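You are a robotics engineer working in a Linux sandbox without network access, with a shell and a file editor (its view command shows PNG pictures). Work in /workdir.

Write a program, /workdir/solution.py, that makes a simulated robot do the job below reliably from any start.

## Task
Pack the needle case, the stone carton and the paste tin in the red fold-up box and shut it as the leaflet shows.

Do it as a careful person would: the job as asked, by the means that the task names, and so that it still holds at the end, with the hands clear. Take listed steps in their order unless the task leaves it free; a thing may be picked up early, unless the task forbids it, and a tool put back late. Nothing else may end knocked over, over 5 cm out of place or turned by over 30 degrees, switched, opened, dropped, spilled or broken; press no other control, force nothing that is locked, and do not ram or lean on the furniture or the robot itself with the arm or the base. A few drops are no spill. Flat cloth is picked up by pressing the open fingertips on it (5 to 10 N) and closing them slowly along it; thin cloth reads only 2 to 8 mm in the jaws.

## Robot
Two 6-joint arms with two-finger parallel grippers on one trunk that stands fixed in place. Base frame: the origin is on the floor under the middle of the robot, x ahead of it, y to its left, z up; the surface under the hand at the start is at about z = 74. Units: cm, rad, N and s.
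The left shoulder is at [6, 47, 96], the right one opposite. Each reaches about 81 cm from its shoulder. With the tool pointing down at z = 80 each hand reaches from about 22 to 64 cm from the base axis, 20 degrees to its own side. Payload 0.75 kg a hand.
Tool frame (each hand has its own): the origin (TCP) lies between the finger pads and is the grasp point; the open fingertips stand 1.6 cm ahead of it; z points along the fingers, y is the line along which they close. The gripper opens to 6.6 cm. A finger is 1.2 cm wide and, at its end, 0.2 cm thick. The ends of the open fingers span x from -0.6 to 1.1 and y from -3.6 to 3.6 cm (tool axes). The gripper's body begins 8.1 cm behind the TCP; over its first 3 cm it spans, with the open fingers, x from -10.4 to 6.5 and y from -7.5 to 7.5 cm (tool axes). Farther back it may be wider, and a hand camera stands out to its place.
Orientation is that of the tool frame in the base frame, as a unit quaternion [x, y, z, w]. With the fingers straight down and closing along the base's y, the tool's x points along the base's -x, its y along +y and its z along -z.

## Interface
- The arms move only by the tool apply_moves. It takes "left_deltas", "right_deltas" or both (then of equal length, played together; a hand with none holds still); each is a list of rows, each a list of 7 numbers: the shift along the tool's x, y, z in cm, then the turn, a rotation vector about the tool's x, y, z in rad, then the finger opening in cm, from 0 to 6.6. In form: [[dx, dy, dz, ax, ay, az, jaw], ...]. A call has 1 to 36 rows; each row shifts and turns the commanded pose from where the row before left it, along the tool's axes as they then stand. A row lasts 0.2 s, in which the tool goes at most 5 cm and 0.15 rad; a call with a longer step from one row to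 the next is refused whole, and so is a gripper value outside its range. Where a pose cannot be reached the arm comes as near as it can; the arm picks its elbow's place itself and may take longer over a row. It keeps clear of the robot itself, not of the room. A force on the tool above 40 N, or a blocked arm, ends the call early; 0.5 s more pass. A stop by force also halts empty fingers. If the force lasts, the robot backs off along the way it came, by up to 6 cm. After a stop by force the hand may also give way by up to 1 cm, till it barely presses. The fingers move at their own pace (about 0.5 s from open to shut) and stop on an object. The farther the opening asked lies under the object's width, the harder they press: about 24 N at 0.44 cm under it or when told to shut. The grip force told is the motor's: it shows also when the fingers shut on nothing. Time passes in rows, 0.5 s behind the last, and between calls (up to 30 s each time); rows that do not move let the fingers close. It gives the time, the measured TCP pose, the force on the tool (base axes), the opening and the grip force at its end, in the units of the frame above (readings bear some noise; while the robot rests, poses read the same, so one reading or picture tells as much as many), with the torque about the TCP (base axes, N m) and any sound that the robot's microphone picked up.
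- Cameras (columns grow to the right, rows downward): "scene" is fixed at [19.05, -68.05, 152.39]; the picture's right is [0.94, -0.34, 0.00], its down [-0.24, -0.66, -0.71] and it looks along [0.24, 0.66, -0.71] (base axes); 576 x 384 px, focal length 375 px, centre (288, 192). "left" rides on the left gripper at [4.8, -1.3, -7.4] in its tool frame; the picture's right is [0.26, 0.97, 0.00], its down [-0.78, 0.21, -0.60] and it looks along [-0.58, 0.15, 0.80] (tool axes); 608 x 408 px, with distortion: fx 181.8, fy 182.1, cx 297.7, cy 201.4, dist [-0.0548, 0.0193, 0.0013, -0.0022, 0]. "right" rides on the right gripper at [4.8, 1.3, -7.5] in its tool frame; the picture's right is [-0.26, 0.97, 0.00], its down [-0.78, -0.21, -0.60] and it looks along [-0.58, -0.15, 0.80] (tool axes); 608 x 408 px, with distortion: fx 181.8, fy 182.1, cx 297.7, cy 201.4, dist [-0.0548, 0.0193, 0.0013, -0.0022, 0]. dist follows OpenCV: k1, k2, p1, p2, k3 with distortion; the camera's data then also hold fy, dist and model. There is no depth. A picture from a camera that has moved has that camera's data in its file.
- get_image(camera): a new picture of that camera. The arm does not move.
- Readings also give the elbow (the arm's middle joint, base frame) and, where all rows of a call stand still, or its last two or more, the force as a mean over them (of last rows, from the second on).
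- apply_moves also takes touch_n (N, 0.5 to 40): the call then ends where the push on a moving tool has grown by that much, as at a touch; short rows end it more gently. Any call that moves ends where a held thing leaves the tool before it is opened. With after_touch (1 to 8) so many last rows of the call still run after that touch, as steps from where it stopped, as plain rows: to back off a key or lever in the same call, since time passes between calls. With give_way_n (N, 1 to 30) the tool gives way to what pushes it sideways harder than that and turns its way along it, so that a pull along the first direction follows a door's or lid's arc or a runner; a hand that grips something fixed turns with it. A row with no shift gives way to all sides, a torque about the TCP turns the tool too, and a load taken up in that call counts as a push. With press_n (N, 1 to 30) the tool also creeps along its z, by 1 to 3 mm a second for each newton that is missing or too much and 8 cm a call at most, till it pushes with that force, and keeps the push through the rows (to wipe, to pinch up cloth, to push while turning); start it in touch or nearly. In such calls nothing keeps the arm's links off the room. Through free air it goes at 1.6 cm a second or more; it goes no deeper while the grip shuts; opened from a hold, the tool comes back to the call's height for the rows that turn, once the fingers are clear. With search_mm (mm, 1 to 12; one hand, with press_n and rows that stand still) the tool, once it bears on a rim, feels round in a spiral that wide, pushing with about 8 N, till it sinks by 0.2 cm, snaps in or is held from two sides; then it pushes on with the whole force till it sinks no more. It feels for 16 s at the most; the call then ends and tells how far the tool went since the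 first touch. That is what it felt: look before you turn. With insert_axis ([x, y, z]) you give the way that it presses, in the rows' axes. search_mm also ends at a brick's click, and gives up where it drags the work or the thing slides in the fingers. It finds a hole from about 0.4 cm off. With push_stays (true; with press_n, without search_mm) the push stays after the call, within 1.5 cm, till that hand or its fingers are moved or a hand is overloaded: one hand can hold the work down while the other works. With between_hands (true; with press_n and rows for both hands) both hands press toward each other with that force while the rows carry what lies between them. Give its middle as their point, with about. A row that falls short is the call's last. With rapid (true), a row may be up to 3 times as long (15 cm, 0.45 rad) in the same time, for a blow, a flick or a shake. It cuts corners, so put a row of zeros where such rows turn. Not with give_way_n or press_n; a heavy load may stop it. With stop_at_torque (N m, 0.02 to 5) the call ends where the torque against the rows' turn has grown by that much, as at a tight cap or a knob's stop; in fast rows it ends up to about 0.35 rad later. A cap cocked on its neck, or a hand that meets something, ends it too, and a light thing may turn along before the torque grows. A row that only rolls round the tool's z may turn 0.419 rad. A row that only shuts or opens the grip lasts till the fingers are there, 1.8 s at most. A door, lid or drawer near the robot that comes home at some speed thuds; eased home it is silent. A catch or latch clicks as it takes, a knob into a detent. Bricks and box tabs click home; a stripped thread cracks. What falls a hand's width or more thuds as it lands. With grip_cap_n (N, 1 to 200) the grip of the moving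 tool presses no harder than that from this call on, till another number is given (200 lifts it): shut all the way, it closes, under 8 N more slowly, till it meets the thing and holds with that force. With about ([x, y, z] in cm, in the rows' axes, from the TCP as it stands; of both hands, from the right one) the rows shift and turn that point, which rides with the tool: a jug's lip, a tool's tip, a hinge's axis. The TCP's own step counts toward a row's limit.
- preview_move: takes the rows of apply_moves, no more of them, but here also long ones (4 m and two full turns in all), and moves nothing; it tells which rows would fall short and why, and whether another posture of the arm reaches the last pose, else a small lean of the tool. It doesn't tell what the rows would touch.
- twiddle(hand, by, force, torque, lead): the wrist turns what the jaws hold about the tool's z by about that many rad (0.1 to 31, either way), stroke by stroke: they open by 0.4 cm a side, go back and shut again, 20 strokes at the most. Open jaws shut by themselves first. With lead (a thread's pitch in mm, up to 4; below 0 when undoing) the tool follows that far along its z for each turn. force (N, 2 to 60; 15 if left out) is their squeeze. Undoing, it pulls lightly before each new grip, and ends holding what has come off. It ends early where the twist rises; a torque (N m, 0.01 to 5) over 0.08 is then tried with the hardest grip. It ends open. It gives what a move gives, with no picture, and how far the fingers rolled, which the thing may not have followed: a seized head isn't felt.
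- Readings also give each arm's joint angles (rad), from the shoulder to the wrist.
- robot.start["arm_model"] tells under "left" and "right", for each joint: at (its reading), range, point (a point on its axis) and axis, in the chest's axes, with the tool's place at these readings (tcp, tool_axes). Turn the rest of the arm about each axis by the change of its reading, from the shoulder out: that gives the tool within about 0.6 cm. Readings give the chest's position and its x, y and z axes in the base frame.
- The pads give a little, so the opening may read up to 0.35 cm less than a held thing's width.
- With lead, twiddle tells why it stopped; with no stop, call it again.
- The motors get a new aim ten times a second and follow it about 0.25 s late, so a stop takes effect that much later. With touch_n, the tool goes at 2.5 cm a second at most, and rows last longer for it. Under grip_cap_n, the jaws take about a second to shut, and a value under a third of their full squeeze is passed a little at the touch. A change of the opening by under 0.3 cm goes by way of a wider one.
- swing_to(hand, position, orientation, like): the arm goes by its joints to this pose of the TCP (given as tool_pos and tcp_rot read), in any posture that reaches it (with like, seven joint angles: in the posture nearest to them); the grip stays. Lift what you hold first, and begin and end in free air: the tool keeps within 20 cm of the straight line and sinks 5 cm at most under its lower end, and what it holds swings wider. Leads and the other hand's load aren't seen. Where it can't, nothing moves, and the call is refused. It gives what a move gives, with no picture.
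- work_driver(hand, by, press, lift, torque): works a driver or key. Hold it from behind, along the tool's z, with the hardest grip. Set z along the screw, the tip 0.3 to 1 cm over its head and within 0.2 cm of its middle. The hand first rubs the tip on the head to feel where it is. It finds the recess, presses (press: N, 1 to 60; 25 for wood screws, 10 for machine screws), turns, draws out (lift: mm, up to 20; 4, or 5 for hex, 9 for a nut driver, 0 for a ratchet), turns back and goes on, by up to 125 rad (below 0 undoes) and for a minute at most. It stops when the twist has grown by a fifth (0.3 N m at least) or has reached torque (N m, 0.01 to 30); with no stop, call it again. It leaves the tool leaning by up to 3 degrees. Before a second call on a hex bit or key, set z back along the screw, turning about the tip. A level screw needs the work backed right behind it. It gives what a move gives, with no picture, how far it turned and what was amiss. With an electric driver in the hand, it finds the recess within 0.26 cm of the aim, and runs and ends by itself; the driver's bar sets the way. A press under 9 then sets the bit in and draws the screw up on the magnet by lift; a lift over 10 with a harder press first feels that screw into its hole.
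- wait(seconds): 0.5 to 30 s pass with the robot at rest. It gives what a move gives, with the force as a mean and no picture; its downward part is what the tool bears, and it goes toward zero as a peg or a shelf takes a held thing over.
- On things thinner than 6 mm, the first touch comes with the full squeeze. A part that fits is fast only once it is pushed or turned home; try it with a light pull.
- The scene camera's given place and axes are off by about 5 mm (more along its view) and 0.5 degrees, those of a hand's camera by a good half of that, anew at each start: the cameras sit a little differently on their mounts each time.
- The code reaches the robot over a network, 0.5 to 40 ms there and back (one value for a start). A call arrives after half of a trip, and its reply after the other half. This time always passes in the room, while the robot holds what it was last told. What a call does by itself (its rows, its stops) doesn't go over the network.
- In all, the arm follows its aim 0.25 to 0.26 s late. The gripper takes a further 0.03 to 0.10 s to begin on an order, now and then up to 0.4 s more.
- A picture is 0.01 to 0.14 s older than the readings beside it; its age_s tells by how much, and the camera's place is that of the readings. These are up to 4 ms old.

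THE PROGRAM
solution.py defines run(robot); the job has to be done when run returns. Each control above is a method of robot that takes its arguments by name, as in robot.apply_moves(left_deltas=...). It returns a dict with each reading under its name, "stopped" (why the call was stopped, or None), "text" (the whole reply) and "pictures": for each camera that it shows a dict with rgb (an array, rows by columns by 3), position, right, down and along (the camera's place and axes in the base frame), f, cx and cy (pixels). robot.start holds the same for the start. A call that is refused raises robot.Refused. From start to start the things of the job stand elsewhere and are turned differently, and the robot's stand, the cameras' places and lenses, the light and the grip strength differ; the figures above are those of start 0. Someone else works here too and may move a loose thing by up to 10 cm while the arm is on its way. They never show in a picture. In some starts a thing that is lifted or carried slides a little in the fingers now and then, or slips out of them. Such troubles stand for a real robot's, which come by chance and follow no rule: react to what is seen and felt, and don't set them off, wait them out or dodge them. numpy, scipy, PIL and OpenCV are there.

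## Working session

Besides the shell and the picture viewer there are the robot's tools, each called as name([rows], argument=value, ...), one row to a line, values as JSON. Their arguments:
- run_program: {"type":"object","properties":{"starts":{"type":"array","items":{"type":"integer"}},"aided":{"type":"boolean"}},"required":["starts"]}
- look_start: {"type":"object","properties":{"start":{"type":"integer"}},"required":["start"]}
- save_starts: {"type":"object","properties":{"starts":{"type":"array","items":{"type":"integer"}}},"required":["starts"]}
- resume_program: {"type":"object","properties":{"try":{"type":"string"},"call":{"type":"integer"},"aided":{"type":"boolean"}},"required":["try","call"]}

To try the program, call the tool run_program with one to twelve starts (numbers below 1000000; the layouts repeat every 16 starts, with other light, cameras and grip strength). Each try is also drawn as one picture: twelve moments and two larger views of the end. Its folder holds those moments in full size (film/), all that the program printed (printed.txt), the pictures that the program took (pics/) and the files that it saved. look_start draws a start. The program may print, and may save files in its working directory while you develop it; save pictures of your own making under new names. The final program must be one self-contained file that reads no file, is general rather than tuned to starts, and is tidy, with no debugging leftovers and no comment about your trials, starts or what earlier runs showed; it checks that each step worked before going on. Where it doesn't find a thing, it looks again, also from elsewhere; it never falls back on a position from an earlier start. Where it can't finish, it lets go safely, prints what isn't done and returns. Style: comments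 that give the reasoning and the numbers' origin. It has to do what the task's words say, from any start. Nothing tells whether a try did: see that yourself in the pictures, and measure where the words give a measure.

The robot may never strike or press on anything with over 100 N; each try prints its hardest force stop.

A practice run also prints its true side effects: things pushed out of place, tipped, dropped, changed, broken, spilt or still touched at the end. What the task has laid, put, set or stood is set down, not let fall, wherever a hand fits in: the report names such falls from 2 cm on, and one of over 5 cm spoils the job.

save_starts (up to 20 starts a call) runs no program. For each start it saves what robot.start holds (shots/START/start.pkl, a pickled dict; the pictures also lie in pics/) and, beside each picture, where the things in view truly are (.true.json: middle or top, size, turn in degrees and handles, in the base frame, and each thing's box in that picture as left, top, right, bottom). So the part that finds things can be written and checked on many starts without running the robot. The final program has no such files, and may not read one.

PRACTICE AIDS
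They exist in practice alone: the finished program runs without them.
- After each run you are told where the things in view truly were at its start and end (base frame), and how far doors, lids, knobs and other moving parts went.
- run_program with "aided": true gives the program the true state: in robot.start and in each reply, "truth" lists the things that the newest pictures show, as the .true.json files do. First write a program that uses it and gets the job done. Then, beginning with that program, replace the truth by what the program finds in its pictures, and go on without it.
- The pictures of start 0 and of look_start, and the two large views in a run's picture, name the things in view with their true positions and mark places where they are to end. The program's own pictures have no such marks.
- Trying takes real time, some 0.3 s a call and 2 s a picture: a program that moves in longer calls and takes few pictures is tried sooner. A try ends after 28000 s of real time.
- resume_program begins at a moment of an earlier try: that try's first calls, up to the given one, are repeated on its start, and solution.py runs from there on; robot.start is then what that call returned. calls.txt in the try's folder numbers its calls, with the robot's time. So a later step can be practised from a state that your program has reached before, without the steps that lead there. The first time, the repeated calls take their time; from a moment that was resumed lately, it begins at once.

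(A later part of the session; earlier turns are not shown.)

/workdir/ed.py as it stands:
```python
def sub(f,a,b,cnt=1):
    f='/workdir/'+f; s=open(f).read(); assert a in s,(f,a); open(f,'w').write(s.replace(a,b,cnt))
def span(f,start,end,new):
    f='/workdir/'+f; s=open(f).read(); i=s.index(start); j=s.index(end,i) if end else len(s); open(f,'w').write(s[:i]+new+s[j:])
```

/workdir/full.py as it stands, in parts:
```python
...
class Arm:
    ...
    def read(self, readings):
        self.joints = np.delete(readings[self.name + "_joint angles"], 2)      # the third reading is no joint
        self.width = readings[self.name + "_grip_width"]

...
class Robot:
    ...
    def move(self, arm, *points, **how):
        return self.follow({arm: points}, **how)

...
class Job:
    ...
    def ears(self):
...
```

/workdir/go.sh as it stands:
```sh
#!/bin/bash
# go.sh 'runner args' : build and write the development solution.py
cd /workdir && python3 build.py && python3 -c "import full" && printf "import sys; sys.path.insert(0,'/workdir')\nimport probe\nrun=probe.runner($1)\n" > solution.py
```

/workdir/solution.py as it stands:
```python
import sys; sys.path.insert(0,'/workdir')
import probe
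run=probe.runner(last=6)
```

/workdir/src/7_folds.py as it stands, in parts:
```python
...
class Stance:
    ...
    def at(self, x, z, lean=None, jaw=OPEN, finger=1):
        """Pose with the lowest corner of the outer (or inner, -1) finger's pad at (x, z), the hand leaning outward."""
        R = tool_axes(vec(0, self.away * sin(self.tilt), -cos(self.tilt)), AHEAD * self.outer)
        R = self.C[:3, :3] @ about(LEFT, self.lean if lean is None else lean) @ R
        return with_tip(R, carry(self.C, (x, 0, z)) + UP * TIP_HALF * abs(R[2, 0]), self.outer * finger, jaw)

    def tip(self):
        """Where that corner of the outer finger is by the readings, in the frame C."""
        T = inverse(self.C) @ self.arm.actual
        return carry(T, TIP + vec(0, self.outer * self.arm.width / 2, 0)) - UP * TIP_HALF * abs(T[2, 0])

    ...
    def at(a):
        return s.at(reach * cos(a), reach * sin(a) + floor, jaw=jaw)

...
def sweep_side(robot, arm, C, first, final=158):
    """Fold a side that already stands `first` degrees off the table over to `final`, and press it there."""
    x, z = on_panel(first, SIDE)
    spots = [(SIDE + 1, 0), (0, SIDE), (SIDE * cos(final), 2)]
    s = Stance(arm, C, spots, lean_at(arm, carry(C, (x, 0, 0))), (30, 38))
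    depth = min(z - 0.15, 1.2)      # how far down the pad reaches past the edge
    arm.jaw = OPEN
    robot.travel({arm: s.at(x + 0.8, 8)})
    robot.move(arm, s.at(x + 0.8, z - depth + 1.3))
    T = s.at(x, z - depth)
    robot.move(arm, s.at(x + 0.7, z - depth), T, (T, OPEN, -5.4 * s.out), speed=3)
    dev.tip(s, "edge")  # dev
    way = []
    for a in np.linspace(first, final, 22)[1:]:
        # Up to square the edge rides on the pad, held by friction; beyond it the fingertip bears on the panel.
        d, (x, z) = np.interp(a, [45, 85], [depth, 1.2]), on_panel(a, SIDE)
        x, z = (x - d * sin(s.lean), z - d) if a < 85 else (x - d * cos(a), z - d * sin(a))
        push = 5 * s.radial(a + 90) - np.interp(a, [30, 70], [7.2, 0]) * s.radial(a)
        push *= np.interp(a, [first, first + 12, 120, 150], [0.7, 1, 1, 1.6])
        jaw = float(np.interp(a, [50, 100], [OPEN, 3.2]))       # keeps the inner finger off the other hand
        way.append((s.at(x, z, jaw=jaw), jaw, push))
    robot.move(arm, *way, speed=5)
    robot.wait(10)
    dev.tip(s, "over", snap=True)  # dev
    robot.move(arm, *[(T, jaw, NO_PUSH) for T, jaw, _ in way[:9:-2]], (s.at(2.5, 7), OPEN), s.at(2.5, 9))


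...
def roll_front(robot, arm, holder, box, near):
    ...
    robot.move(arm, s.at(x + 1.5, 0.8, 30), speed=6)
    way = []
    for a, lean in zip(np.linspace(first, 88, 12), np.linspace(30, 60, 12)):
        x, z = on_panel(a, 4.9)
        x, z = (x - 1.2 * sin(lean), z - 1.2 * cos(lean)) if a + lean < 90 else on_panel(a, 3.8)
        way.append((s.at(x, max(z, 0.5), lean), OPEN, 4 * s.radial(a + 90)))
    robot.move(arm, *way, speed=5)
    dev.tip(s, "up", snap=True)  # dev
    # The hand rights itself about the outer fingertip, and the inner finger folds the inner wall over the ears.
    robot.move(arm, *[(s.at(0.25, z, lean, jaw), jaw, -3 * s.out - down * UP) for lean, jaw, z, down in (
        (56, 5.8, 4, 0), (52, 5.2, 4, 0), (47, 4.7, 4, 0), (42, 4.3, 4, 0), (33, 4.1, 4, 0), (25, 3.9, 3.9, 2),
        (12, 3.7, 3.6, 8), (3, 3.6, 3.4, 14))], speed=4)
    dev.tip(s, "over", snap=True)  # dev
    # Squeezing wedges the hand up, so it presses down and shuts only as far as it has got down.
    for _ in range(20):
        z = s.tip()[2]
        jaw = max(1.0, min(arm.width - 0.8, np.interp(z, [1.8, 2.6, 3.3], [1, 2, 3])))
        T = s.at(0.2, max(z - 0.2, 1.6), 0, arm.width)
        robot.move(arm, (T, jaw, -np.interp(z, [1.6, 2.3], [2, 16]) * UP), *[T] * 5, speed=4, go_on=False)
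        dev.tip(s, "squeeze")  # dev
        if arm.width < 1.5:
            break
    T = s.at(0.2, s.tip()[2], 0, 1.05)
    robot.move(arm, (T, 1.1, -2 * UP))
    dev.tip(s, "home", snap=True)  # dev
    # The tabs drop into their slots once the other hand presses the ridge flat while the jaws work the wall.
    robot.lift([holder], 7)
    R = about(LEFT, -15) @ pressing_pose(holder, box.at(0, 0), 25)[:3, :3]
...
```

```bash
cd /workdir && cat ed.py && python3 - <<'E'
p='src/7_folds.py'
s=open(p).read()
old="""    # Squeezing wedges the hand up, so it presses down and shuts only as far as it has got down.
    for _ in range(20):
        z = s.tip()[2]
        jaw = max(1.0, min(arm.width - 0.8, np.interp(z, [1.8, 2.6, 3.3], [1, 2, 3])))
        T = s.at(0.2, max(z - 0.2, 1.6), 0, arm.width)
        robot.move(arm, (T, jaw, -np.interp(z, [1.6, 2.3], [2, 16]) * UP), *[T] * 5, speed=4, go_on=False)
"""
new="""    # The fingertips have to be low, near the tabs, and squeezing wedges the hand up. So it keeps pressing down and
    # shuts only as far as it has got down.
    for _ in range(20):
        z = s.tip()[2]
        jaw = max(1.0, min(arm.width - 0.8, np.interp(z, [1.8, 2.6, 3.3], [1, 2, 3])))
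        T = s.at(0.2, max(z - 0.2, 1.6), 0, arm.width)
        robot.move(arm, (T, arm.jaw, -14 * UP), (T, jaw, -16 * UP), *[T] * 5, speed=4, go_on=False)
"""
assert old in s
open(p,'w').write(s.replace(old,new))
E
./go.sh "last=5"
```

```text
def sub(f,a,b,cnt=1):
    f='/workdir/'+f; s=open(f).read(); assert a in s,(f,a); open(f,'w').write(s.replace(a,b,cnt))
def span(f,start,end,new):
    f='/workdir/'+f; s=open(f).read(); i=s.index(start); j=s.index(end,i) if end else len(s); open(f,'w').write(s[:i]+new+s[j:])
```

run_program(starts=[1,10,12,32,13,11], aided=true)

```text
start 1: the program ran to its end; ended at 597 s after 275 calls; force stops 0; side effects: none; picture: runs/084_start1/film.png
truly, at the start (base frame, cm): needle case middle [48.2, 27.7, 74.9], turned 79.0 degrees; red fold-up box inside top [28.0, 4.1, 74.3], turned 174.0 degrees; stone carton middle [31.1, -41.3, 75.0], turned 70.0 degrees; paste tin middle [29.6, 30.1, 75.0], turned -50.0 degrees; red fold-up box middle [28.0, 4.3, 74.1], turned 174.0 degrees; red fold-up box left back ear middle [38.3, -7.9, 74.1], turned to 0.0 degrees (shut 90.0, open 0.0); red fold-up box back wall middle [26.8, -6.8, 74.1], turned to -0.0 degrees (shut 90.0, open 0.0); red fold-up box left side middle [39.5, 3.0, 74.1], turned to 0.0 degrees (shut 90.0, open 0.0); red fold-up box left lid wing middle [36.1, -18.7, 74.1], turned to 0.0 degrees (shut 90.0, open 0.0); red fold-up box lid middle [25.7, -17.2, 74.1], turned to 0.0 degrees (shut 90.0, open 0.0); red fold-up box inner wall middle [29.8, 20.7, 74.1], turned to 0.0 degrees (shut 90.0, open 0.0); red fold-up box wall top middle [29.5, 18.0, 74.1], turned to -0.0 degrees (shut 90.0, open 0.0); red fold-up box left front ear middle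 [40.7, 14.2, 74.1], turned to -0.0 degrees (shut 90.0, open 0.0); red fold-up box front wall middle [29.2, 15.3, 74.1], turned to -0.0 degrees (shut 90.0, open 0.0); red fold-up box lid flap middle [24.6, -27.3, 74.1], turned to 0.0 degrees (shut 90.0, open 0.0); red fold-up box right front ear middle [17.7, 16.7, 74.1], turned to -0.0 degrees (shut 90.0, open 0.0)
truly, at the end (base frame, cm): needle case middle [48.7, 37.8, 74.9], turned 90.0 degrees; red fold-up box inside top [38.0, 2.9, 74.3], turned 179.0 degrees; stone carton middle [31.1, -41.3, 75.0], turned 70.0 degrees; paste tin middle [28.9, 39.5, 75.0], turned -105.0 degrees; red fold-up box middle [38.0, 3.1, 74.2], turned 179.0 degrees; red fold-up box wall top middle [38.2, 11.4, 79.0], turned to 90.0 degrees (shut 90.0, open 0.0); red fold-up box left back ear middle [44.3, -5.2, 76.6], turned to 92.9 degrees (shut 90.0, open 0.0); red fold-up box right back ear middle [31.4, -5.2, 76.6], turned to 87.5 degrees (shut 90.0, open 0.0); red fold-up box front wall middle [38.2, 11.8, 76.6], turned to 89.4 degrees (shut 90.0, open 0.0); red fold-up box inner wall middle [38.2, 11.1, 76.6], turned to 89.1 degrees (shut 90.0, open 0.0); red fold-up box back wall middle [37.8, -8.0, 74.2], turned to -0.1 degrees (shut 90.0, open 0.0); red fold-up box left side middle [47.2, 2.9, 76.6], turned to 89.3 degrees (shut 90.0, open 0.0); red fold-up box right side middle [28.8, 3.3, 76.6], turned to 89.3 degrees (shut 90.0, open 0.0); red fold-up box lid middle [37.6, -18.5, 74.1], turned to 0.0 degrees (shut 90.0, open 0.0); red fold-up box left lid wing middle [48.1, -19.1, 74.2], turned to 1.3 degrees (shut 90.0, open 0.0); red fold-up box right lid wing middle [27.0, -18.6, 74.2], turned to 0.9 degrees (shut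 90.0, open 0.0)
truly, parts that move: red fold-up box left back ear turns from 90 (shut) to 0 (open) degrees: 0 at the start, -36.4 to 157.7 on the way, 92.9 at the end; red fold-up box back wall turns from 90 (shut) to 0 (open) degrees: -0 at the start, -1.7 to 13.6 on the way, -0.1 at the end; red fold-up box left side turns from 90 (shut) to 0 (open) degrees: 0 at the start, -0.1 to 148.8 on the way, 89.3 at the end; red fold-up box left lid wing turns from 90 (shut) to 0 (open) degrees: 0 at the start, 0 to 1.4 on the way, 1.3 at the end; red fold-up box lid turns from 90 (shut) to 0 (open) degrees: 0 at the start, -0.2 to 0.1 on the way, 0 at the end; red fold-up box inner wall turns from 90 (shut) to 0 (open) degrees: 0 at the start, 0 to 124.8 on the way, 89.1 at the end; red fold-up box wall top turns from 90 (shut) to 0 (open) degrees: -0 at the start, -0 to 90.1 on the way, 90 at the end; red fold-up box left front ear turns from 90 (shut) to 0 (open) degrees: -0 at the start, -36.5 to 132.2 on the way, 89.6 at the end
ok

start 10: the program ran to its end; ended at 992 s after 470 calls; force stops 0; side effects: none; picture: runs/084_start10/film.png
truly, at the start (base frame, cm): needle case middle [59.2, 33.6, 74.9], turned 170.0 degrees; red fold-up box inside top [36.5, 4.6, 74.3], turned 159.0 degrees; stone carton middle [47.3, -48.0, 75.0], turned -102.0 degrees; paste tin middle [29.7, 32.2, 75.0], turned 23.0 degrees; red fold-up box middle [36.6, 4.8, 74.1], turned 159.0 degrees; red fold-up box wall top middle [41.5, 17.7, 74.1], turned to -0.0 degrees (shut 90.0, open 0.0); red fold-up box front wall middle [40.5, 15.1, 74.1], turned to -0.0 degrees (shut 90.0, open 0.0); red fold-up box inner wall middle [42.5, 20.2, 74.1], turned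 to 0.0 degrees (shut 90.0, open 0.0); red fold-up box right front ear middle [29.8, 19.4, 74.1], turned to -0.0 degrees (shut 90.0, open 0.0); red fold-up box right side middle [25.8, 8.9, 74.1], turned to 0.0 degrees (shut 90.0, open 0.0); red fold-up box left front ear middle [51.4, 11.2, 74.1], turned to -0.0 degrees (shut 90.0, open 0.0); red fold-up box left side middle [47.4, 0.7, 74.1], turned to 0.0 degrees (shut 90.0, open 0.0); red fold-up box back wall middle [32.6, -5.6, 74.1], turned to -0.0 degrees (shut 90.0, open 0.0); red fold-up box right back ear middle [21.9, -1.4, 74.1], turned to 0.0 degrees (shut 90.0, open 0.0); red fold-up box lid middle [28.9, -15.4, 74.1], turned to 0.0 degrees (shut 90.0, open 0.0); red fold-up box right lid wing middle [18.9, -12.0, 74.1], turned to 0.0 degrees (shut 90.0, open 0.0)
truly, at the end (base frame, cm): needle case middle [59.2, 33.6, 74.9], turned 170.0 degrees; red fold-up box inside top [39.7, 3.8, 74.3], turned -179.0 degrees; stone carton middle [47.3, -48.0, 75.0], turned -102.0 degrees; paste tin middle [28.9, 39.5, 75.0], turned 58.0 degrees; red fold-up box middle [39.7, 3.9, 74.2], turned -179.0 degrees; red fold-up box inner wall middle [39.6, 14.1, 80.0], turned to 84.8 degrees (shut 90.0, open 0.0); red fold-up box wall top middle [39.6, 15.8, 78.2], turned to 2.9 degrees (shut 90.0, open 0.0); red fold-up box left back ear middle [46.4, -4.2, 76.7], turned to 92.0 degrees (shut 90.0, open 0.0); red fold-up box right back ear middle [33.3, -5.2, 76.5], turned to 75.1 degrees (shut 90.0, open 0.0); red fold-up box front wall middle [39.6, 14.1, 76.1], turned to 52.0 degrees (shut 90.0, open 0.0); red fold-up box back wall middle [39.9, -7.1, 74.2], turned to -0.0 degrees (shut 90.0, open 0.0); red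 fold-up box right front ear middle [33.4, 12.3, 76.5], turned to 87.5 degrees (shut 90.0, open 0.0); red fold-up box left front ear middle [45.9, 12.6, 76.7], turned to 85.6 degrees (shut 90.0, open 0.0); red fold-up box left side middle [49.0, 4.1, 76.6], turned to 87.7 degrees (shut 90.0, open 0.0); red fold-up box right side middle [30.6, 3.8, 76.6], turned to 90.2 degrees (shut 90.0, open 0.0); red fold-up box lid middle [40.0, -17.7, 74.1], turned to 0.0 degrees (shut 90.0, open 0.0)
truly, parts that move: red fold-up box wall top turns from 90 (shut) to 0 (open) degrees: -0 at the start, -0 to 14.8 on the way, 2.9 at the end; red fold-up box front wall turns from 90 (shut) to 0 (open) degrees: -0 at the start, -9.5 to 90.6 on the way, 52 at the end; red fold-up box inner wall turns from 90 (shut) to 0 (open) degrees: 0 at the start, 0 to 141.3 on the way, 84.8 at the end; red fold-up box right front ear turns from 90 (shut) to 0 (open) degrees: -0 at the start, -68.4 to 129.9 on the way, 87.5 at the end; red fold-up box right side turns from 90 (shut) to 0 (open) degrees: 0 at the start, 0 to 157.7 on the way, 90.2 at the end; red fold-up box left front ear turns from 90 (shut) to 0 (open) degrees: -0 at the start, -34.4 to 134.2 on the way, 85.6 at the end; red fold-up box left side turns from 90 (shut) to 0 (open) degrees: 0 at the start, -0.1 to 148.3 on the way, 87.7 at the end; red fold-up box back wall turns from 90 (shut) to 0 (open) degrees: -0 at the start, -1.7 to 13.8 on the way, -0 at the end
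Traceback (most recent call last):
  File "/workdir/probe.py", line 115, in run
    stage(); save(k+1)
    ~~~~~^^
  File "/workdir/full.py", line 1925, in lock_front
    self.until(lambda: angles["front"] > 80 and angles["top"] + angles["inner"] > 160, roll)
    ~~~~~~~~~~^^^^^^^^^^^^^^^^^^^^^^^^^^^^^^^^^^^^^^^^^^^^^^^^^^^^^^^^^^^^^^^^^^^^^^^^^^^^^^
  File "/workdir/full.py", line 1753, in until
    raise Stuck("four attempts did not do it")
full.Stuck: four attempts did not do it

start 12: the program ran to its end; ended at 982 s after 461 calls; force stops 0; side effects: none; picture: runs/084_start12/film.png
truly, at the start (base frame, cm): needle case middle [34.1, 28.9, 74.9], turned 45.0 degrees; red fold-up box inside top [45.2, 3.3, 74.3], turned -170.0 degrees; stone carton middle [39.7, -43.8, 75.0], turned -6.0 degrees; paste tin middle [36.2, 40.5, 75.0], turned -141.0 degrees; red fold-up box middle [45.2, 3.4, 74.1], turned -170.0 degrees; red fold-up box inner wall middle [42.4, 19.7, 74.1], turned to 0.0 degrees (shut 90.0, open 0.0); red fold-up box wall top middle [42.9, 17.1, 74.1], turned to -0.0 degrees (shut 90.0, open 0.0); red fold-up box front wall middle [43.3, 14.4, 74.1], turned to -0.0 degrees (shut 90.0, open 0.0); red fold-up box left front ear middle [54.7, 16.5, 74.1], turned to -0.0 degrees (shut 90.0, open 0.0); red fold-up box right front ear middle [31.9, 12.6, 74.1], turned to -0.0 degrees (shut 90.0, open 0.0); red fold-up box right back ear middle [35.7, -9.4, 74.1], turned to 0.0 degrees (shut 90.0, open 0.0); red fold-up box right side middle [33.8, 1.5, 74.1], turned to 0.0 degrees (shut 90.0, open 0.0); red fold-up box left side middle [56.6, 5.4, 74.1], turned to 0.0 degrees (shut 90.0, open 0.0); red fold-up box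 right lid wing middle [38.5, -20.0, 74.1], turned to 0.0 degrees (shut 90.0, open 0.0); red fold-up box back wall middle [47.1, -7.5, 74.1], turned to -0.0 degrees (shut 90.0, open 0.0); red fold-up box lid middle [48.9, -17.9, 74.1], turned to 0.0 degrees (shut 90.0, open 0.0)
truly, at the end (base frame, cm): needle case middle [46.9, 39.7, 74.9], turned 91.0 degrees; red fold-up box inside top [39.5, 2.8, 74.3], turned 179.0 degrees; stone carton middle [39.7, -43.8, 75.0], turned -6.0 degrees; paste tin middle [36.8, 43.6, 75.0], turned 154.0 degrees; red fold-up box middle [39.5, 3.0, 74.2], turned 179.0 degrees; red fold-up box inner wall middle [39.8, 13.3, 80.1], turned to 84.2 degrees (shut 90.0, open 0.0); red fold-up box wall top middle [39.8, 14.8, 78.2], turned to -0.3 degrees (shut 90.0, open 0.0); red fold-up box left back ear middle [45.8, -5.5, 76.6], turned to 90.8 degrees (shut 90.0, open 0.0); red fold-up box right back ear middle [32.8, -5.6, 76.5], turned to 81.6 degrees (shut 90.0, open 0.0); red fold-up box front wall middle [39.8, 13.1, 76.1], turned to 52.0 degrees (shut 90.0, open 0.0); red fold-up box right front ear middle [33.5, 11.6, 76.6], turned to 87.4 degrees (shut 90.0, open 0.0); red fold-up box back wall middle [39.2, -8.1, 74.2], turned to -0.0 degrees (shut 90.0, open 0.0); red fold-up box left front ear middle [46.0, 11.3, 76.6], turned to 86.2 degrees (shut 90.0, open 0.0); red fold-up box left side middle [48.7, 2.7, 76.6], turned to 88.5 degrees (shut 90.0, open 0.0); red fold-up box right side middle [30.4, 3.2, 76.6], turned to 90.0 degrees (shut 90.0, open 0.0); red fold-up box lid middle [39.0, -18.6, 74.1], turned to 0.0 degrees (shut 90.0, open 0.0)
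truly, parts that move: red fold-up box inner wall turns from 90 (shut) to 0 (open) degrees: 0 at the start, 0 to 140.6 on the way, 84.2 at the end; red fold-up box wall top turns from 90 (shut) to 0 (open) degrees: -0 at the start, -0.6 to 13.4 on the way, -0.3 at the end; red fold-up box front wall turns from 90 (shut) to 0 (open) degrees: -0 at the start, -5.8 to 90.6 on the way, 52 at the end; red fold-up box left front ear turns from 90 (shut) to 0 (open) degrees: -0 at the start, -40.8 to 136.6 on the way, 86.2 at the end; red fold-up box right front ear turns from 90 (shut) to 0 (open) degrees: -0 at the start, -57.4 to 132.3 on the way, 87.4 at the end; red fold-up box right back ear turns from 90 (shut) to 0 (open) degrees: 0 at the start, -57.3 to 155.2 on the way, 81.6 at the end; red fold-up box right side turns from 90 (shut) to 0 (open) degrees: 0 at the start, -0.1 to 154.4 on the way, 90 at the end; red fold-up box left side turns from 90 (shut) to 0 (open) degrees: 0 at the start, -0.1 to 149.9 on the way, 88.5 at the end
Traceback (most recent call last):
  File "/workdir/probe.py", line 115, in run
    stage(); save(k+1)
    ~~~~~^^
  File "/workdir/full.py", line 1925, in lock_front
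    self.until(lambda: angles["front"] > 80 and angles["top"] + angles["inner"] > 160, roll)
    ~~~~~~~~~~^^^^^^^^^^^^^^^^^^^^^^^^^^^^^^^^^^^^^^^^^^^^^^^^^^^^^^^^^^^^^^^^^^^^^^^^^^^^^^
  File "/workdir/full.py", line 1753, in until
    raise Stuck("four attempts did not do it")
full.Stuck: four attempts did not do it

start 32: the program ran to its end; ended at 996 s after 475 calls; force stops 0; side effects: none; picture: runs/084_start32/film.png
truly, at the start (base frame, cm): needle case middle [61.8, 35.8, 74.9], turned -69.0 degrees; red fold-up box inside top [47.6, -3.3, 74.3], turned -172.0 degrees; stone carton middle [32.8, -36.1, 75.0], turned 52.0 degrees; paste tin middle [38.5, 33.5, 75.0], turned -27.0 degrees; red fold-up box middle [47.5, -3.1, 74.1], turned -172.0 degrees; red fold-up box right side middle [36.1, -4.7, 74.1], turned to 0.0 degrees (shut 90.0, open 0.0); red fold-up box right back ear middle [37.6, -15.6, 74.1], turned to 0.0 degrees (shut 90.0, open 0.0); red fold-up box inner wall middle [45.3, 13.2, 74.1], turned to 0.0 degrees (shut 90.0, open 0.0); red fold-up box wall top middle [45.6, 10.5, 74.1], turned to -0.0 degrees (shut 90.0, open 0.0); red fold-up box right front ear middle [34.5, 6.4, 74.1], turned to -0.0 degrees (shut 90.0, open 0.0); red fold-up box front wall middle [46.0, 7.8, 74.1], turned to -0.0 degrees (shut 90.0, open 0.0); red fold-up box back wall middle [49.1, -14.1, 74.1], turned to -0.0 degrees (shut 90.0, open 0.0); red fold-up box right lid wing middle [40.1, -26.3, 74.1], turned to 0.0 degrees (shut 90.0, open 0.0); red fold-up box left front ear middle [57.4, 9.6, 74.1], turned to -0.0 degrees (shut 90.0, open 0.0); red fold-up box lid middle [50.5, -24.6, 74.1], turned to 0.0 degrees (shut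 90.0, open 0.0); red fold-up box left side middle [59.0, -1.5, 74.1], turned to 0.0 degrees (shut 90.0, open 0.0)
truly, at the end (base frame, cm): needle case middle [61.8, 35.8, 74.9], turned -69.0 degrees; red fold-up box inside top [39.9, 2.3, 74.3], turned 179.0 degrees; stone carton middle [33.4, -39.6, 75.0], turned 0.0 degrees; paste tin middle [37.8, 42.6, 75.0], turned -1.0 degrees; red fold-up box middle [39.9, 2.5, 74.2], turned 179.0 degrees; red fold-up box inner wall middle [40.1, 12.6, 80.0], turned to 83.8 degrees (shut 90.0, open 0.0); red fold-up box wall top middle [40.1, 14.3, 78.2], turned to 5.1 degrees (shut 90.0, open 0.0); red fold-up box right back ear middle [33.3, -6.4, 76.5], turned to 74.7 degrees (shut 90.0, open 0.0); red fold-up box left back ear middle [46.4, -5.8, 76.7], turned to 91.4 degrees (shut 90.0, open 0.0); red fold-up box front wall middle [40.1, 12.6, 76.1], turned to 52.0 degrees (shut 90.0, open 0.0); red fold-up box back wall middle [39.8, -8.6, 74.2], turned to -0.0 degrees (shut 90.0, open 0.0); red fold-up box right front ear middle [33.8, 11.0, 76.5], turned to 87.4 degrees (shut 90.0, open 0.0); red fold-up box left front ear middle [46.4, 11.0, 76.7], turned to 85.6 degrees (shut 90.0, open 0.0); red fold-up box right side middle [30.8, 2.6, 76.6], turned to 90.1 degrees (shut 90.0, open 0.0); red fold-up box left side middle [49.2, 2.4, 76.6], turned to 87.7 degrees (shut 90.0, open 0.0); red fold-up box lid middle [39.6, -19.1, 74.1], turned to 0.0 degrees (shut 90.0, open 0.0)
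truly, parts that move: red fold-up box right side turns from 90 (shut) to 0 (open) degrees: 0 at the start, -0.1 to 157.6 on the way, 90.1 at the end; red fold-up box right back ear turns from 90 (shut) to 0 (open) degrees: 0 at the start, -68.1 to 157.1 on the way, 74.7 at the end; red fold-up box inner wall turns from 90 (shut) to 0 (open) degrees: 0 at the start, 0 to 139.6 on the way, 83.8 at the end; red fold-up box wall top turns from 90 (shut) to 0 (open) degrees: -0 at the start, -0 to 17.2 on the way, 5.1 at the end; red fold-up box right front ear turns from 90 (shut) to 0 (open) degrees: -0 at the start, -68.2 to 138.5 on the way, 87.4 at the end; red fold-up box front wall turns from 90 (shut) to 0 (open) degrees: -0 at the start, -5.2 to 90.6 on the way, 52 at the end; red fold-up box back wall turns from 90 (shut) to 0 (open) degrees: -0 at the start, -1.4 to 14.3 on the way, -0 at the end; red fold-up box right lid wing turns from 90 (shut) to 0 (open) degrees: 0 at the start, 0 to 1.5 on the way, 0.8 at the end
Traceback (most recent call last):
  File "/workdir/probe.py", line 115, in run
    stage(); save(k+1)
    ~~~~~^^
  File "/workdir/full.py", line 1925, in lock_front
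    self.until(lambda: angles["front"] > 80 and angles["top"] + angles["inner"] > 160, roll)
    ~~~~~~~~~~^^^^^^^^^^^^^^^^^^^^^^^^^^^^^^^^^^^^^^^^^^^^^^^^^^^^^^^^^^^^^^^^^^^^^^^^^^^^^^
  File "/workdir/full.py", line 1753, in until
    raise Stuck("four attempts did not do it")
full.Stuck: four attempts did not do it

start 13: the program ran to its end; ended at 951 s after 450 calls; force stops 0; side effects: none; picture: runs/084_start13/film.png
truly, at the start (base frame, cm): needle case middle [42.9, 42.9, 74.9], turned -117.0 degrees; red fold-up box inside top [34.3, -4.3, 74.3], turned -19.0 degrees; stone carton middle [28.3, -50.7, 75.0], turned -93.0 degrees; paste tin middle [31.7, 38.6, 75.0], turned -74.0 degrees; red fold-up box middle [34.2, -4.4, 74.1], turned -19.0 degrees; red fold-up box left lid wing middle [31.5, 19.8, 74.1], turned to 0.0 degrees (shut 90.0, open 0.0); red fold-up box lid middle [41.3, 16.0, 74.1], turned to 0.0 degrees (shut 90.0, open 0.0); red fold-up box lid flap middle [44.7, 25.5, 74.1], turned to 0.0 degrees (shut 90.0, open 0.0); red fold-up box front wall middle [30.6, -14.9, 74.1], turned to -0.0 degrees (shut 90.0, open 0.0); red fold-up box back wall middle [37.9, 6.0, 74.1], turned to -0.0 degrees (shut 90.0, open 0.0); red fold-up box left back ear middle [27.0, 9.8, 74.1], turned to 0.0 degrees (shut 90.0, open 0.0); red fold-up box left front ear middle [19.6, -11.2, 74.1], turned to -0.0 degrees (shut 90.0, open 0.0); red fold-up box wall top middle [29.7, -17.5, 74.1], turned to -0.0 degrees (shut 90.0, open 0.0); red fold-up box inner wall middle [28.8, -20.0, 74.1], turned to 0.0 degrees (shut 90.0, open 0.0); red fold-up box left side middle [23.3, -0.6, 74.1], turned to 0.0 degrees (shut 90.0, open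 0.0); red fold-up box right lid wing middle [51.4, 12.8, 74.1], turned to 0.0 degrees (shut 90.0, open 0.0)
truly, at the end (base frame, cm): needle case middle [42.9, 42.9, 74.9], turned -117.0 degrees; red fold-up box inside top [39.9, -2.0, 74.3], turned 2.0 degrees; stone carton middle [28.3, -50.7, 75.0], turned -93.0 degrees; paste tin middle [31.7, 38.6, 75.0], turned -74.0 degrees; red fold-up box middle [39.9, -2.2, 74.2], turned 2.0 degrees; red fold-up box inner wall middle [40.3, -12.4, 80.0], turned to 84.5 degrees (shut 90.0, open 0.0); red fold-up box wall top middle [40.4, -14.0, 78.2], turned to 2.4 degrees (shut 90.0, open 0.0); red fold-up box left back ear middle [33.0, 6.6, 76.5], turned to 73.8 degrees (shut 90.0, open 0.0); red fold-up box right back ear middle [46.2, 6.2, 76.7], turned to 92.8 degrees (shut 90.0, open 0.0); red fold-up box front wall middle [40.3, -12.4, 76.1], turned to 51.9 degrees (shut 90.0, open 0.0); red fold-up box back wall middle [39.5, 8.8, 74.1], turned to -0.0 degrees (shut 90.0, open 0.0); red fold-up box left front ear middle [34.1, -10.9, 76.5], turned to 87.4 degrees (shut 90.0, open 0.0); red fold-up box right front ear middle [46.6, -10.5, 76.7], turned to 85.2 degrees (shut 90.0, open 0.0); red fold-up box left side middle [30.8, -2.6, 76.6], turned to 90.1 degrees (shut 90.0, open 0.0); red fold-up box right side middle [49.2, -1.8, 76.6], turned to 87.2 degrees (shut 90.0, open 0.0); red fold-up box lid middle [39.0, 19.4, 74.1], turned to 0.0 degrees (shut 90.0, open 0.0)
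truly, parts that move: red fold-up box left lid wing turns from 90 (shut) to 0 (open) degrees: 0 at the start, 0 to 1.3 on the way, 0.9 at the end; red fold-up box lid turns from 90 (shut) to 0 (open) degrees: 0 at the start, -0.8 to 0.2 on the way, 0 at the end; red fold-up box lid flap turns from 90 (shut) to 0 (open) degrees: 0 at the start, 0 to 0.5 on the way, 0.3 at the end; red fold-up box front wall turns from 90 (shut) to 0 (open) degrees: -0 at the start, -7.8 to 90.6 on the way, 51.9 at the end; red fold-up box back wall turns from 90 (shut) to 0 (open) degrees: -0 at the start, -1.7 to 14.2 on the way, -0 at the end; red fold-up box left back ear turns from 90 (shut) to 0 (open) degrees: 0 at the start, -73.1 to 156.8 on the way, 73.8 at the end; red fold-up box left front ear turns from 90 (shut) to 0 (open) degrees: -0 at the start, -73.2 to 132.7 on the way, 87.4 at the end; red fold-up box wall top turns from 90 (shut) to 0 (open) degrees: -0 at the start, -0 to 15.1 on the way, 2.4 at the end
Traceback (most recent call last):
  File "/workdir/probe.py", line 115, in run
    stage(); save(k+1)
    ~~~~~^^
  File "/workdir/full.py", line 1925, in lock_front
    self.until(lambda: angles["front"] > 80 and angles["top"] + angles["inner"] > 160, roll)
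    ~~~~~~~~~~^^^^^^^^^^^^^^^^^^^^^^^^^^^^^^^^^^^^^^^^^^^^^^^^^^^^^^^^^^^^^^^^^^^^^^^^^^^^^^
  File "/workdir/full.py", line 1753, in until
    raise Stuck("four attempts did not do it")
full.Stuck: four attempts did not do it

start 11: the program ran to its end; ended at 601 s after 259 calls; force stops 0; side effects: none; picture: runs/084_start11/film.png
truly, at the start (base frame, cm): needle case middle [55.8, 33.4, 74.9], turned 68.0 degrees; red fold-up box inside top [37.1, 11.5, 74.3], turned 142.0 degrees; stone carton middle [44.6, -34.3, 75.0], turned -47.0 degrees; paste tin middle [35.0, 42.8, 75.0], turned 132.0 degrees; red fold-up box middle [37.2, 11.6, 74.1], turned 142.0 degrees; red fold-up box left back ear middle [39.4, -4.2, 74.1], turned to 0.0 degrees (shut 90.0, open 0.0); red fold-up box back wall middle [30.3, 2.9, 74.1], turned to -0.0 degrees (shut 90.0, open 0.0); red fold-up box left lid wing middle [31.9, -12.2, 74.1], turned to 0.0 degrees (shut 90.0, open 0.0); red fold-up box lid middle [23.8, -5.4, 74.1], turned to -0.0 degrees (shut 90.0, open 0.0); red fold-up box right front ear middle [35.1, 27.6, 74.1], turned to -0.0 degrees (shut 90.0, open 0.0); red fold-up box left side middle [46.3, 4.4, 74.1], turned to 0.0 degrees (shut 90.0, open 0.0); red fold-up box right back ear middle [21.3, 10.1, 74.1], turned to 0.0 degrees (shut 90.0, open 0.0); red fold-up box inner wall middle [47.4, 24.6, 74.1], turned to -0.0 degrees (shut 90.0, open 0.0); red fold-up box wall top middle [45.7, 22.5, 74.1], turned to -0.0 degrees (shut 90.0, open 0.0); red fold-up box lid flap middle [17.5, -13.3, 74.1], turned to 0.0 degrees (shut 90.0, open 0.0); red fold-up box right lid wing middle [15.3, 0.9, 74.1], turned to 0.0 degrees (shut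 90.0, open 0.0)
truly, at the end (base frame, cm): needle case middle [55.8, 33.4, 74.9], turned 68.0 degrees; red fold-up box inside top [38.9, 2.8, 74.3], turned 178.0 degrees; stone carton middle [45.0, -39.4, 75.0], turned 0.0 degrees; paste tin middle [35.0, 42.8, 75.0], turned 132.0 degrees; red fold-up box middle [38.9, 2.9, 74.2], turned 178.0 degrees; red fold-up box wall top middle [39.2, 11.3, 79.0], turned to 87.6 degrees (shut 90.0, open 0.0); red fold-up box left back ear middle [45.0, -5.6, 76.6], turned to 91.4 degrees (shut 90.0, open 0.0); red fold-up box front wall middle [39.2, 11.6, 76.6], turned to 89.4 degrees (shut 90.0, open 0.0); red fold-up box right back ear middle [32.1, -5.3, 76.6], turned to 87.2 degrees (shut 90.0, open 0.0); red fold-up box inner wall middle [39.2, 10.9, 76.6], turned to 91.5 degrees (shut 90.0, open 0.0); red fold-up box back wall middle [38.4, -8.1, 74.2], turned to -0.0 degrees (shut 90.0, open 0.0); red fold-up box left side middle [48.0, 2.6, 76.6], turned to 89.2 degrees (shut 90.0, open 0.0); red fold-up box right side middle [29.7, 3.3, 76.6], turned to 89.2 degrees (shut 90.0, open 0.0); red fold-up box lid middle [38.1, -18.7, 74.1], turned to 0.0 degrees (shut 90.0, open 0.0); red fold-up box left lid wing middle [48.6, -19.4, 74.2], turned to 1.3 degrees (shut 90.0, open 0.0); red fold-up box right lid wing middle [27.5, -18.6, 74.2], turned to 1.0 degrees (shut 90.0, open 0.0)
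truly, parts that move: red fold-up box left back ear turns from 90 (shut) to 0 (open) degrees: 0 at the start, -37.6 to 157.4 on the way, 91.4 at the end; red fold-up box back wall turns from 90 (shut) to 0 (open) degrees: -0 at the start, -0.9 to 13.8 on the way, -0 at the end; red fold-up box left lid wing turns from 90 (shut) to 0 (open) degrees: 0 at the start, 0 to 4.7 on the way, 1.3 at the end; red fold-up box lid turns from 90 (shut) to 0 (open) degrees: -0 at the start, -0.2 to 0.7 on the way, 0 at the end; red fold-up box right front ear turns from 90 (shut) to 0 (open) degrees: -0 at the start, -64 to 134.6 on the way, 89.6 at the end; red fold-up box left side turns from 90 (shut) to 0 (open) degrees: 0 at the start, -0.2 to 149.1 on the way, 89.2 at the end; red fold-up box right back ear turns from 90 (shut) to 0 (open) degrees: 0 at the start, -64 to 155.7 on the way, 87.2 at the end; red fold-up box inner wall turns from 90 (shut) to 0 (open) degrees: -0 at the start, -0 to 124.8 on the way, 91.5 at the end
ok
```

```bash
cd /workdir && python3 rolls.py 084; grep CHECKPOINT runs/084_start{10,12,13,32}/log.txt | grep "T 5"; sed -n '/STAGE 4/,/NOT DONE/p' runs/084_start10/log.txt | cut -c1-150
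```

```text
084_start1   over x 0.26 z 2.09 sq 0.3/1.8 0.2/1.3                    home x-0.12 z 0.20 j z 0.25 click 5 stops 1 
084_start10  over x 0.20 z 1.76 sq 0.3/3.3 0.3/3.2 0.2/3.2 0.3/3.2 0. home x 0.30 z 0.15 j z 0.36 click None stops 0 
084_start10  over x 0.79 z 1.49 sq 0.4/2.7 0.3/2.7 0.3/2.7 0.3/2.7 0. home x 0.12 z 0.18 j z 0.41 click None stops 0 
084_start10  over x 0.58 z 1.38 sq 0.3/2.6 0.2/2.6 0.2/2.6 0.3/2.6 0. home x-0.07 z 0.14 j z 0.32 click None stops 0 
084_start10  over x 0.52 z 1.48 sq 0.3/2.5 0.3/2.5 0.3/2.5 0.3/2.5 0. home x-0.06 z 0.20 j z 0.37 click None stops 0 
084_start11  over x 0.32 z 2.09 sq 0.5/2.4 0.5/1.9 0.5/1.8 0.4/1.4    home x-0.01 z 0.43 j z 0.44 click 1 stops 2 
084_start12  over x 0.44 z 1.50 sq 0.4/3.3 0.3/3.3 0.4/3.3 0.3/3.3 0. home x 0.32 z 0.22 j z 0.47 click None stops 0 
084_start12  over x 0.68 z 1.23 sq 0.3/3.2 0.3/3.2 0.3/3.2 0.3/3.2 0. home x 0.08 z 0.28 j z 0.52 click None stops 0 
084_start12  over x 0.39 z 1.36 sq 0.4/3.4 0.4/3.4 0.3/3.4 0.4/3.4 0. home x 0.12 z 0.26 j z 0.54 click None stops 0 
084_start12  over x 0.27 z 1.49 sq 0.4/3.4 0.4/3.4 0.3/3.4 0.4/3.4 0. home x 0.04 z 0.26 j z 0.70 click None stops 0 
084_start13  over x 0.53 z 1.50 sq 0.5/3.1 0.4/3.0 0.5/3.0 0.4/3.0 0. home x 0.14 z 0.39 j z 0.61 click None stops 0 
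084_start13  over x 0.40 z 1.44 sq 0.4/2.9 0.4/2.9 0.5/2.9 0.5/2.9 0. home x-0.13 z 0.33 j z 0.67 click None stops 0 
084_start13  over x 0.33 z 1.56 sq 0.4/3.0 0.4/3.0 0.4/3.0 0.4/2.9 0. home x-0.03 z 0.33 j z 0.60 click None stops 0 
084_start13  over x 0.28 z 1.48 sq 0.4/3.2 0.4/2.9 0.3/2.9 0.3/2.9 0. home x 0.09 z 0.38 j z 0.69 click None stops 0 
084_start32  over x 1.19 z 1.59 sq 0.4/3.3 0.4/3.2 0.3/3.2 0.3/3.2 0. home x 0.33 z 0.27 j z 0.50 click None stops 0 
084_start32  over x 0.80 z 1.18 sq 0.4/2.9 0.3/2.8 0.3/2.8 0.3/2.8 0. home x 0.22 z 0.31 j z 0.51 click None stops 0 
084_start32  over x 0.79 z 1.43 sq 0.3/2.7 0.3/2.6 0.3/2.6 0.3/2.6 0. home x 0.06 z 0.23 j z 0.41 click None stops 0 
084_start32  over x 0.85 z 1.43 sq 0.3/2.9 0.3/2.8 0.3/2.7 0.3/2.7 0. home x 0.24 z 0.26 j z 0.54 click None stops 0 
runs/084_start10/log.txt:CHECKPOINT 5 call 212
runs/084_start12/log.txt:CHECKPOINT 5 call 210
runs/084_start13/log.txt:CHECKPOINT 5 call 194
runs/084_start32/log.txt:CHECKPOINT 5 call 218
STAGE 4 crease the front wall #183 t=423 real 365
  LOOK #190 t=435 votes 205/19 at [ 38.4   8.7 180.7] err 0.4 -0.4 -1 | 
  LOOK #193 t=437 votes 345/2 at [ 38.4   8.6 180.6] err 0.4 -0.5 -1 | 
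  LOOK #212 t=492 votes 301/1 at [ 38.8   8.7 181. ] err 0.5 -0.4 -1 | front 23(24) inner 66(67) s+ 81(81)
CHECKPOINT 5 call 212
STAGE 5 lock the front wall #212 t=492 real 422
  LOOK #221 t=506 votes 211/32 at [ 38.6   3.4 180.7] err 0.3 -0.4 -1 | 
  LOOK #230 t=527 votes 102/1 at [ 38.3   3.2 180.4] err 0.3 -0.5 -1 | s+ 87(87) s- 88(88)
    . up [ 0.56 -0.18  3.6 ] w 6.56 F [4. 0. 2.] tilt 0
    . over [0.2  1.21 1.76] w 3.76 F [-2.  3.  6.] tilt 0
    . squeeze [0.26 0.91 0.31] w 3.28 F [-3.  2. 13.] tilt 0
    . squeeze [0.31 0.88 0.28] w 3.24 F [-9. -2. 17.] tilt 0
    . squeeze [0.29 0.91 0.25] w 3.24 F [-11.  -4.  16.] tilt 0
    . squeeze [0.25 0.89 0.3 ] w 3.2 F [ 0.  8. 13.] tilt 0
    . squeeze [0.26 0.85 0.3 ] w 3.2 F [ 3. 10. 15.] tilt 0
    . squeeze [0.26 0.85 0.3 ] w 3.2 F [-2.  5. 13.] tilt 0
    . squeeze [0.31 0.9  0.25] w 3.2 F [-5.  1. 15.] tilt 0
    . squeeze [0.25 0.89 0.3 ] w 3.2 F [-10.  -3.  16.] tilt 0
    . squeeze [0.33 0.85 0.27] w 3.16 F [-11.  -4.  15.] tilt 0
    . squeeze [0.32 0.83 0.27] w 3.16 F [-7. -1. 14.] tilt 0
    . squeeze [0.27 0.88 0.27] w 3.16 F [-6.  1. 13.] tilt 0
    . squeeze [0.37 0.85 0.27] w 3.12 F [-11.  -4.  15.] tilt 0
    . squeeze [0.36 0.84 0.22] w 3.12 F [-9. -2. 16.] tilt 0
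    . squeeze [0.33 0.87 0.22] w 3.12 F [-3.  4. 13.] tilt 0
    . squeeze [0.36 0.89 0.22] w 3.12 F [-1.  5. 16.] tilt 0
    . squeeze [0.33 0.86 0.25] w 3.12 F [-1.  4. 14.] tilt 0
    . squeeze [0.29 0.84 0.27] w 3.08 F [-7. -3. 14.] tilt 0
    . squeeze [0.29 0.84 0.27] w 3.08 F [-4.  0. 12.] tilt 0
    . squeeze [0.29 0.84 0.27] w 3.08 F [-5.  1. 15.] tilt 0
    . squeeze [0.37 0.86 0.25] w 3.04 F [-12.  -7.  14.] tilt 0
    . home [0.3  0.82 0.15] w 3.04 F [-13.  -2.  -3.] tilt 0
    . jaw 0 [ 1.12 -0.25  0.36] w 2.64 F [-4. -3. -2.] tilt 0
    . jaw 1.3 [ 1.12 -0.25  0.36] w 2.64 F [-4. -3. -2.] tilt 0
    . jaw 0 [ 1.02 -0.21  0.46] w 2.64 F [-3. -2. -2.] tilt 0
    . jaw 1.5 [ 1.02 -0.21  0.46] w 2.64 F [-3. -2. -2.] tilt 0
    . jaw 0 [ 1.2  -0.45  0.54] w 2.56 F [-1. -3. -5.] tilt 0
    . jaw 1.3 [ 1.17 -0.49  0.64] w 2.56 F [-1. -3. -5.] tilt 0
    . jaw 0 [ 1.17 -0.49  0.64] w 2.56 F [-1. -2. -5.] tilt 0
    . jaw 1.5 [ 1.22 -0.43  0.59] w 2.56 F [-0. -2. -5.] tilt 0
    . jaw 0 [ 0.97 -0.34  0.69] w 2.52 F [-1. -0. -2.] tilt 0
    . jaw 1.3 [ 0.89 -0.28  0.69] w 2.52 F [-1.  0. -2.] tilt 0
    . jaw 0 [ 0.87 -0.31  0.79] w 2.52 F [-2.  0. -2.] tilt 0
    . jaw 1.5 [ 0.87 -0.31  0.79] w 2.52 F [-1.  1. -2.] tilt 0
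   travel [-2.   0.2] [-0.8  1.5  1.5]
  LOOK #282 t=628 votes 234/45 at [ 39.4   3.1 180.4] err 0.3 -0.6 -1 | top 38(1) front 50(52) inner 64(84) fe+ 80(87) s+ 90(90) fe- 81(86) be+ 93(85)
NOT DONE roll ()
```

```bash
cd /workdir && python3 - <<'E'
from ed import *
span('src/7_folds.py','    # The hand rights itself about the outer fingertip','    dev.tip(s, "over", snap=True)  # dev\n    # The fingertips',
'''    # The hand rights itself about the outer fingertip, and the inner finger folds the inner wall over the ears. Its
    # tip keeps 1 cm within that wall's edge: only a push on the face levers the narrow top strip over as well.
    robot.move(arm, *[(s.at(0.25, z, lean, jaw), jaw, -3 * s.out - down * UP) for lean, jaw, z, down in (
        (56, 5.8, 4, 0), (52, 5.2, 4, 0), (47, 4.7, 4, 0), (42, 4.3, 4, 0), (33, 3.8, 4, 0), (25, 3.3, 3.9, 2),
        (12, 2.9, 3.6, 8), (3, 2.6, 3.4, 14))], speed=4)
''')
sub('src/7_folds.py','dev.tip(s, "squeeze")  # dev','dev.tip(s, "squeeze", snap=True)  # dev')
sub('src/7_folds.py','    for _ in range(20):\n        z = s.tip()[2]','    for _ in range(6):\n        z = s.tip()[2]')
E
sed -n '/^def roll_front/,/^def tip_tray/p' src/7_folds.py; ./go.sh "ck='084_start12/ck_5.pkl',last=5,snaps=(5,)"
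```

```text
def roll_front(robot, arm, holder, box, near):
    """Push the front wall up with the outer finger, bring the inner one down on the inner wall and squeeze."""
    s, first = Stance(arm, box.crease("front", -5 * near)), box.angles["front"]
    x, z = on_panel(first, 4.9)
    arm.jaw = OPEN
    robot.travel({arm: s.at(x + 2.5, z + 7, 25)})
    robot.move(arm, s.at(x + 1.5, 0.8, 30), speed=6)
    way = []
    for a, lean in zip(np.linspace(first, 88, 12), np.linspace(30, 60, 12)):
        x, z = on_panel(a, 4.9)
        x, z = (x - 1.2 * sin(lean), z - 1.2 * cos(lean)) if a + lean < 90 else on_panel(a, 3.8)
        way.append((s.at(x, max(z, 0.5), lean), OPEN, 4 * s.radial(a + 90)))
    robot.move(arm, *way, speed=5)
    dev.tip(s, "up", snap=True)  # dev
    # The hand rights itself about the outer fingertip, and the inner finger folds the inner wall over the ears. Its
    # tip keeps 1 cm within that wall's edge: only a push on the face levers the narrow top strip over as well.
    robot.move(arm, *[(s.at(0.25, z, lean, jaw), jaw, -3 * s.out - down * UP) for lean, jaw, z, down in (
        (56, 5.8, 4, 0), (52, 5.2, 4, 0), (47, 4.7, 4, 0), (42, 4.3, 4, 0), (33, 3.8, 4, 0), (25, 3.3, 3.9, 2),
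        (12, 2.9, 3.6, 8), (3, 2.6, 3.4, 14))], speed=4)
    dev.tip(s, "over", snap=True)  # dev
    # The fingertips have to be low, near the tabs, and squeezing wedges the hand up. So it keeps pressing down and
    # shuts only as far as it has got down.
    for _ in range(6):
        z = s.tip()[2]
        jaw = max(1.0, min(arm.width - 0.8, np.interp(z, [1.8, 2.6, 3.3], [1, 2, 3])))
        T = s.at(0.2, max(z - 0.2, 1.6), 0, arm.width)
        robot.move(arm, (T, arm.jaw, -14 * UP), (T, jaw, -16 * UP), *[T] * 5, speed=4, go_on=False)
        dev.tip(s, "squeeze", snap=True)  # dev
        if arm.width < 1.5:
            break
    T = s.at(0.2, s.tip()[2], 0, 1.05)
    robot.move(arm, (T, 1.1, -2 * UP))
    dev.tip(s, "home", snap=True)  # dev
    # The tabs drop into their slots once the other hand presses the ridge flat while the jaws work the wall.
    robot.lift([holder], 7)
    R = about(LEFT, -15) @ pressing_pose(holder, box.at(0, 0), 25)[:3, :3]
    robot.clicked = False
    for inward in (0.05, -0.2, 0.35):
        middle = carry(inverse(box.frame) @ arm.actual, TIP)[1]
        B = pose(R, box.at(6 * near, middle + inward, 4.9) - R @ (TIP + AHEAD * TIP_HALF))
        robot.move(holder, raised(B, 2.5))
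        robot.move(holder, raised(B, 0.8), B, (B, 0.0, -16 * UP), B, B, speed=4)
        for jaw in (0.0, 1.3, 0.0, 1.5):
            if not robot.clicked:
                robot.move(arm, (T, jaw), *[T] * 5)
                dev.tip(s, "jaw %g" % jaw, snap=True)  # dev
        if robot.clicked:
            robot.follow({arm: [(T, 1.5)] * 6, holder: [(B, 0.0, -22 * UP)] * 6})
            break
        robot.lift([holder], 2.5)
    robot.lift([holder], 6)
    robot.move(arm, (T, 3.0 if robot.clicked else OPEN, NO_PUSH), T, T, raised(T, 8))
    if robot.clicked:
        dev.snap("clicked", arm)  # dev
        # The tabs click a little before they are fully home.
        robot.travel({holder: holder.parked()})
        hold_down(robot, arm, box.at(0, -EAR_Y, WALL), 26, tilt=0)
        robot.wait(3)
        dev.snap("pressed", arm)  # dev
        robot.lift([arm], 7)


def tip_tray(robot, arm, box, angle):
```

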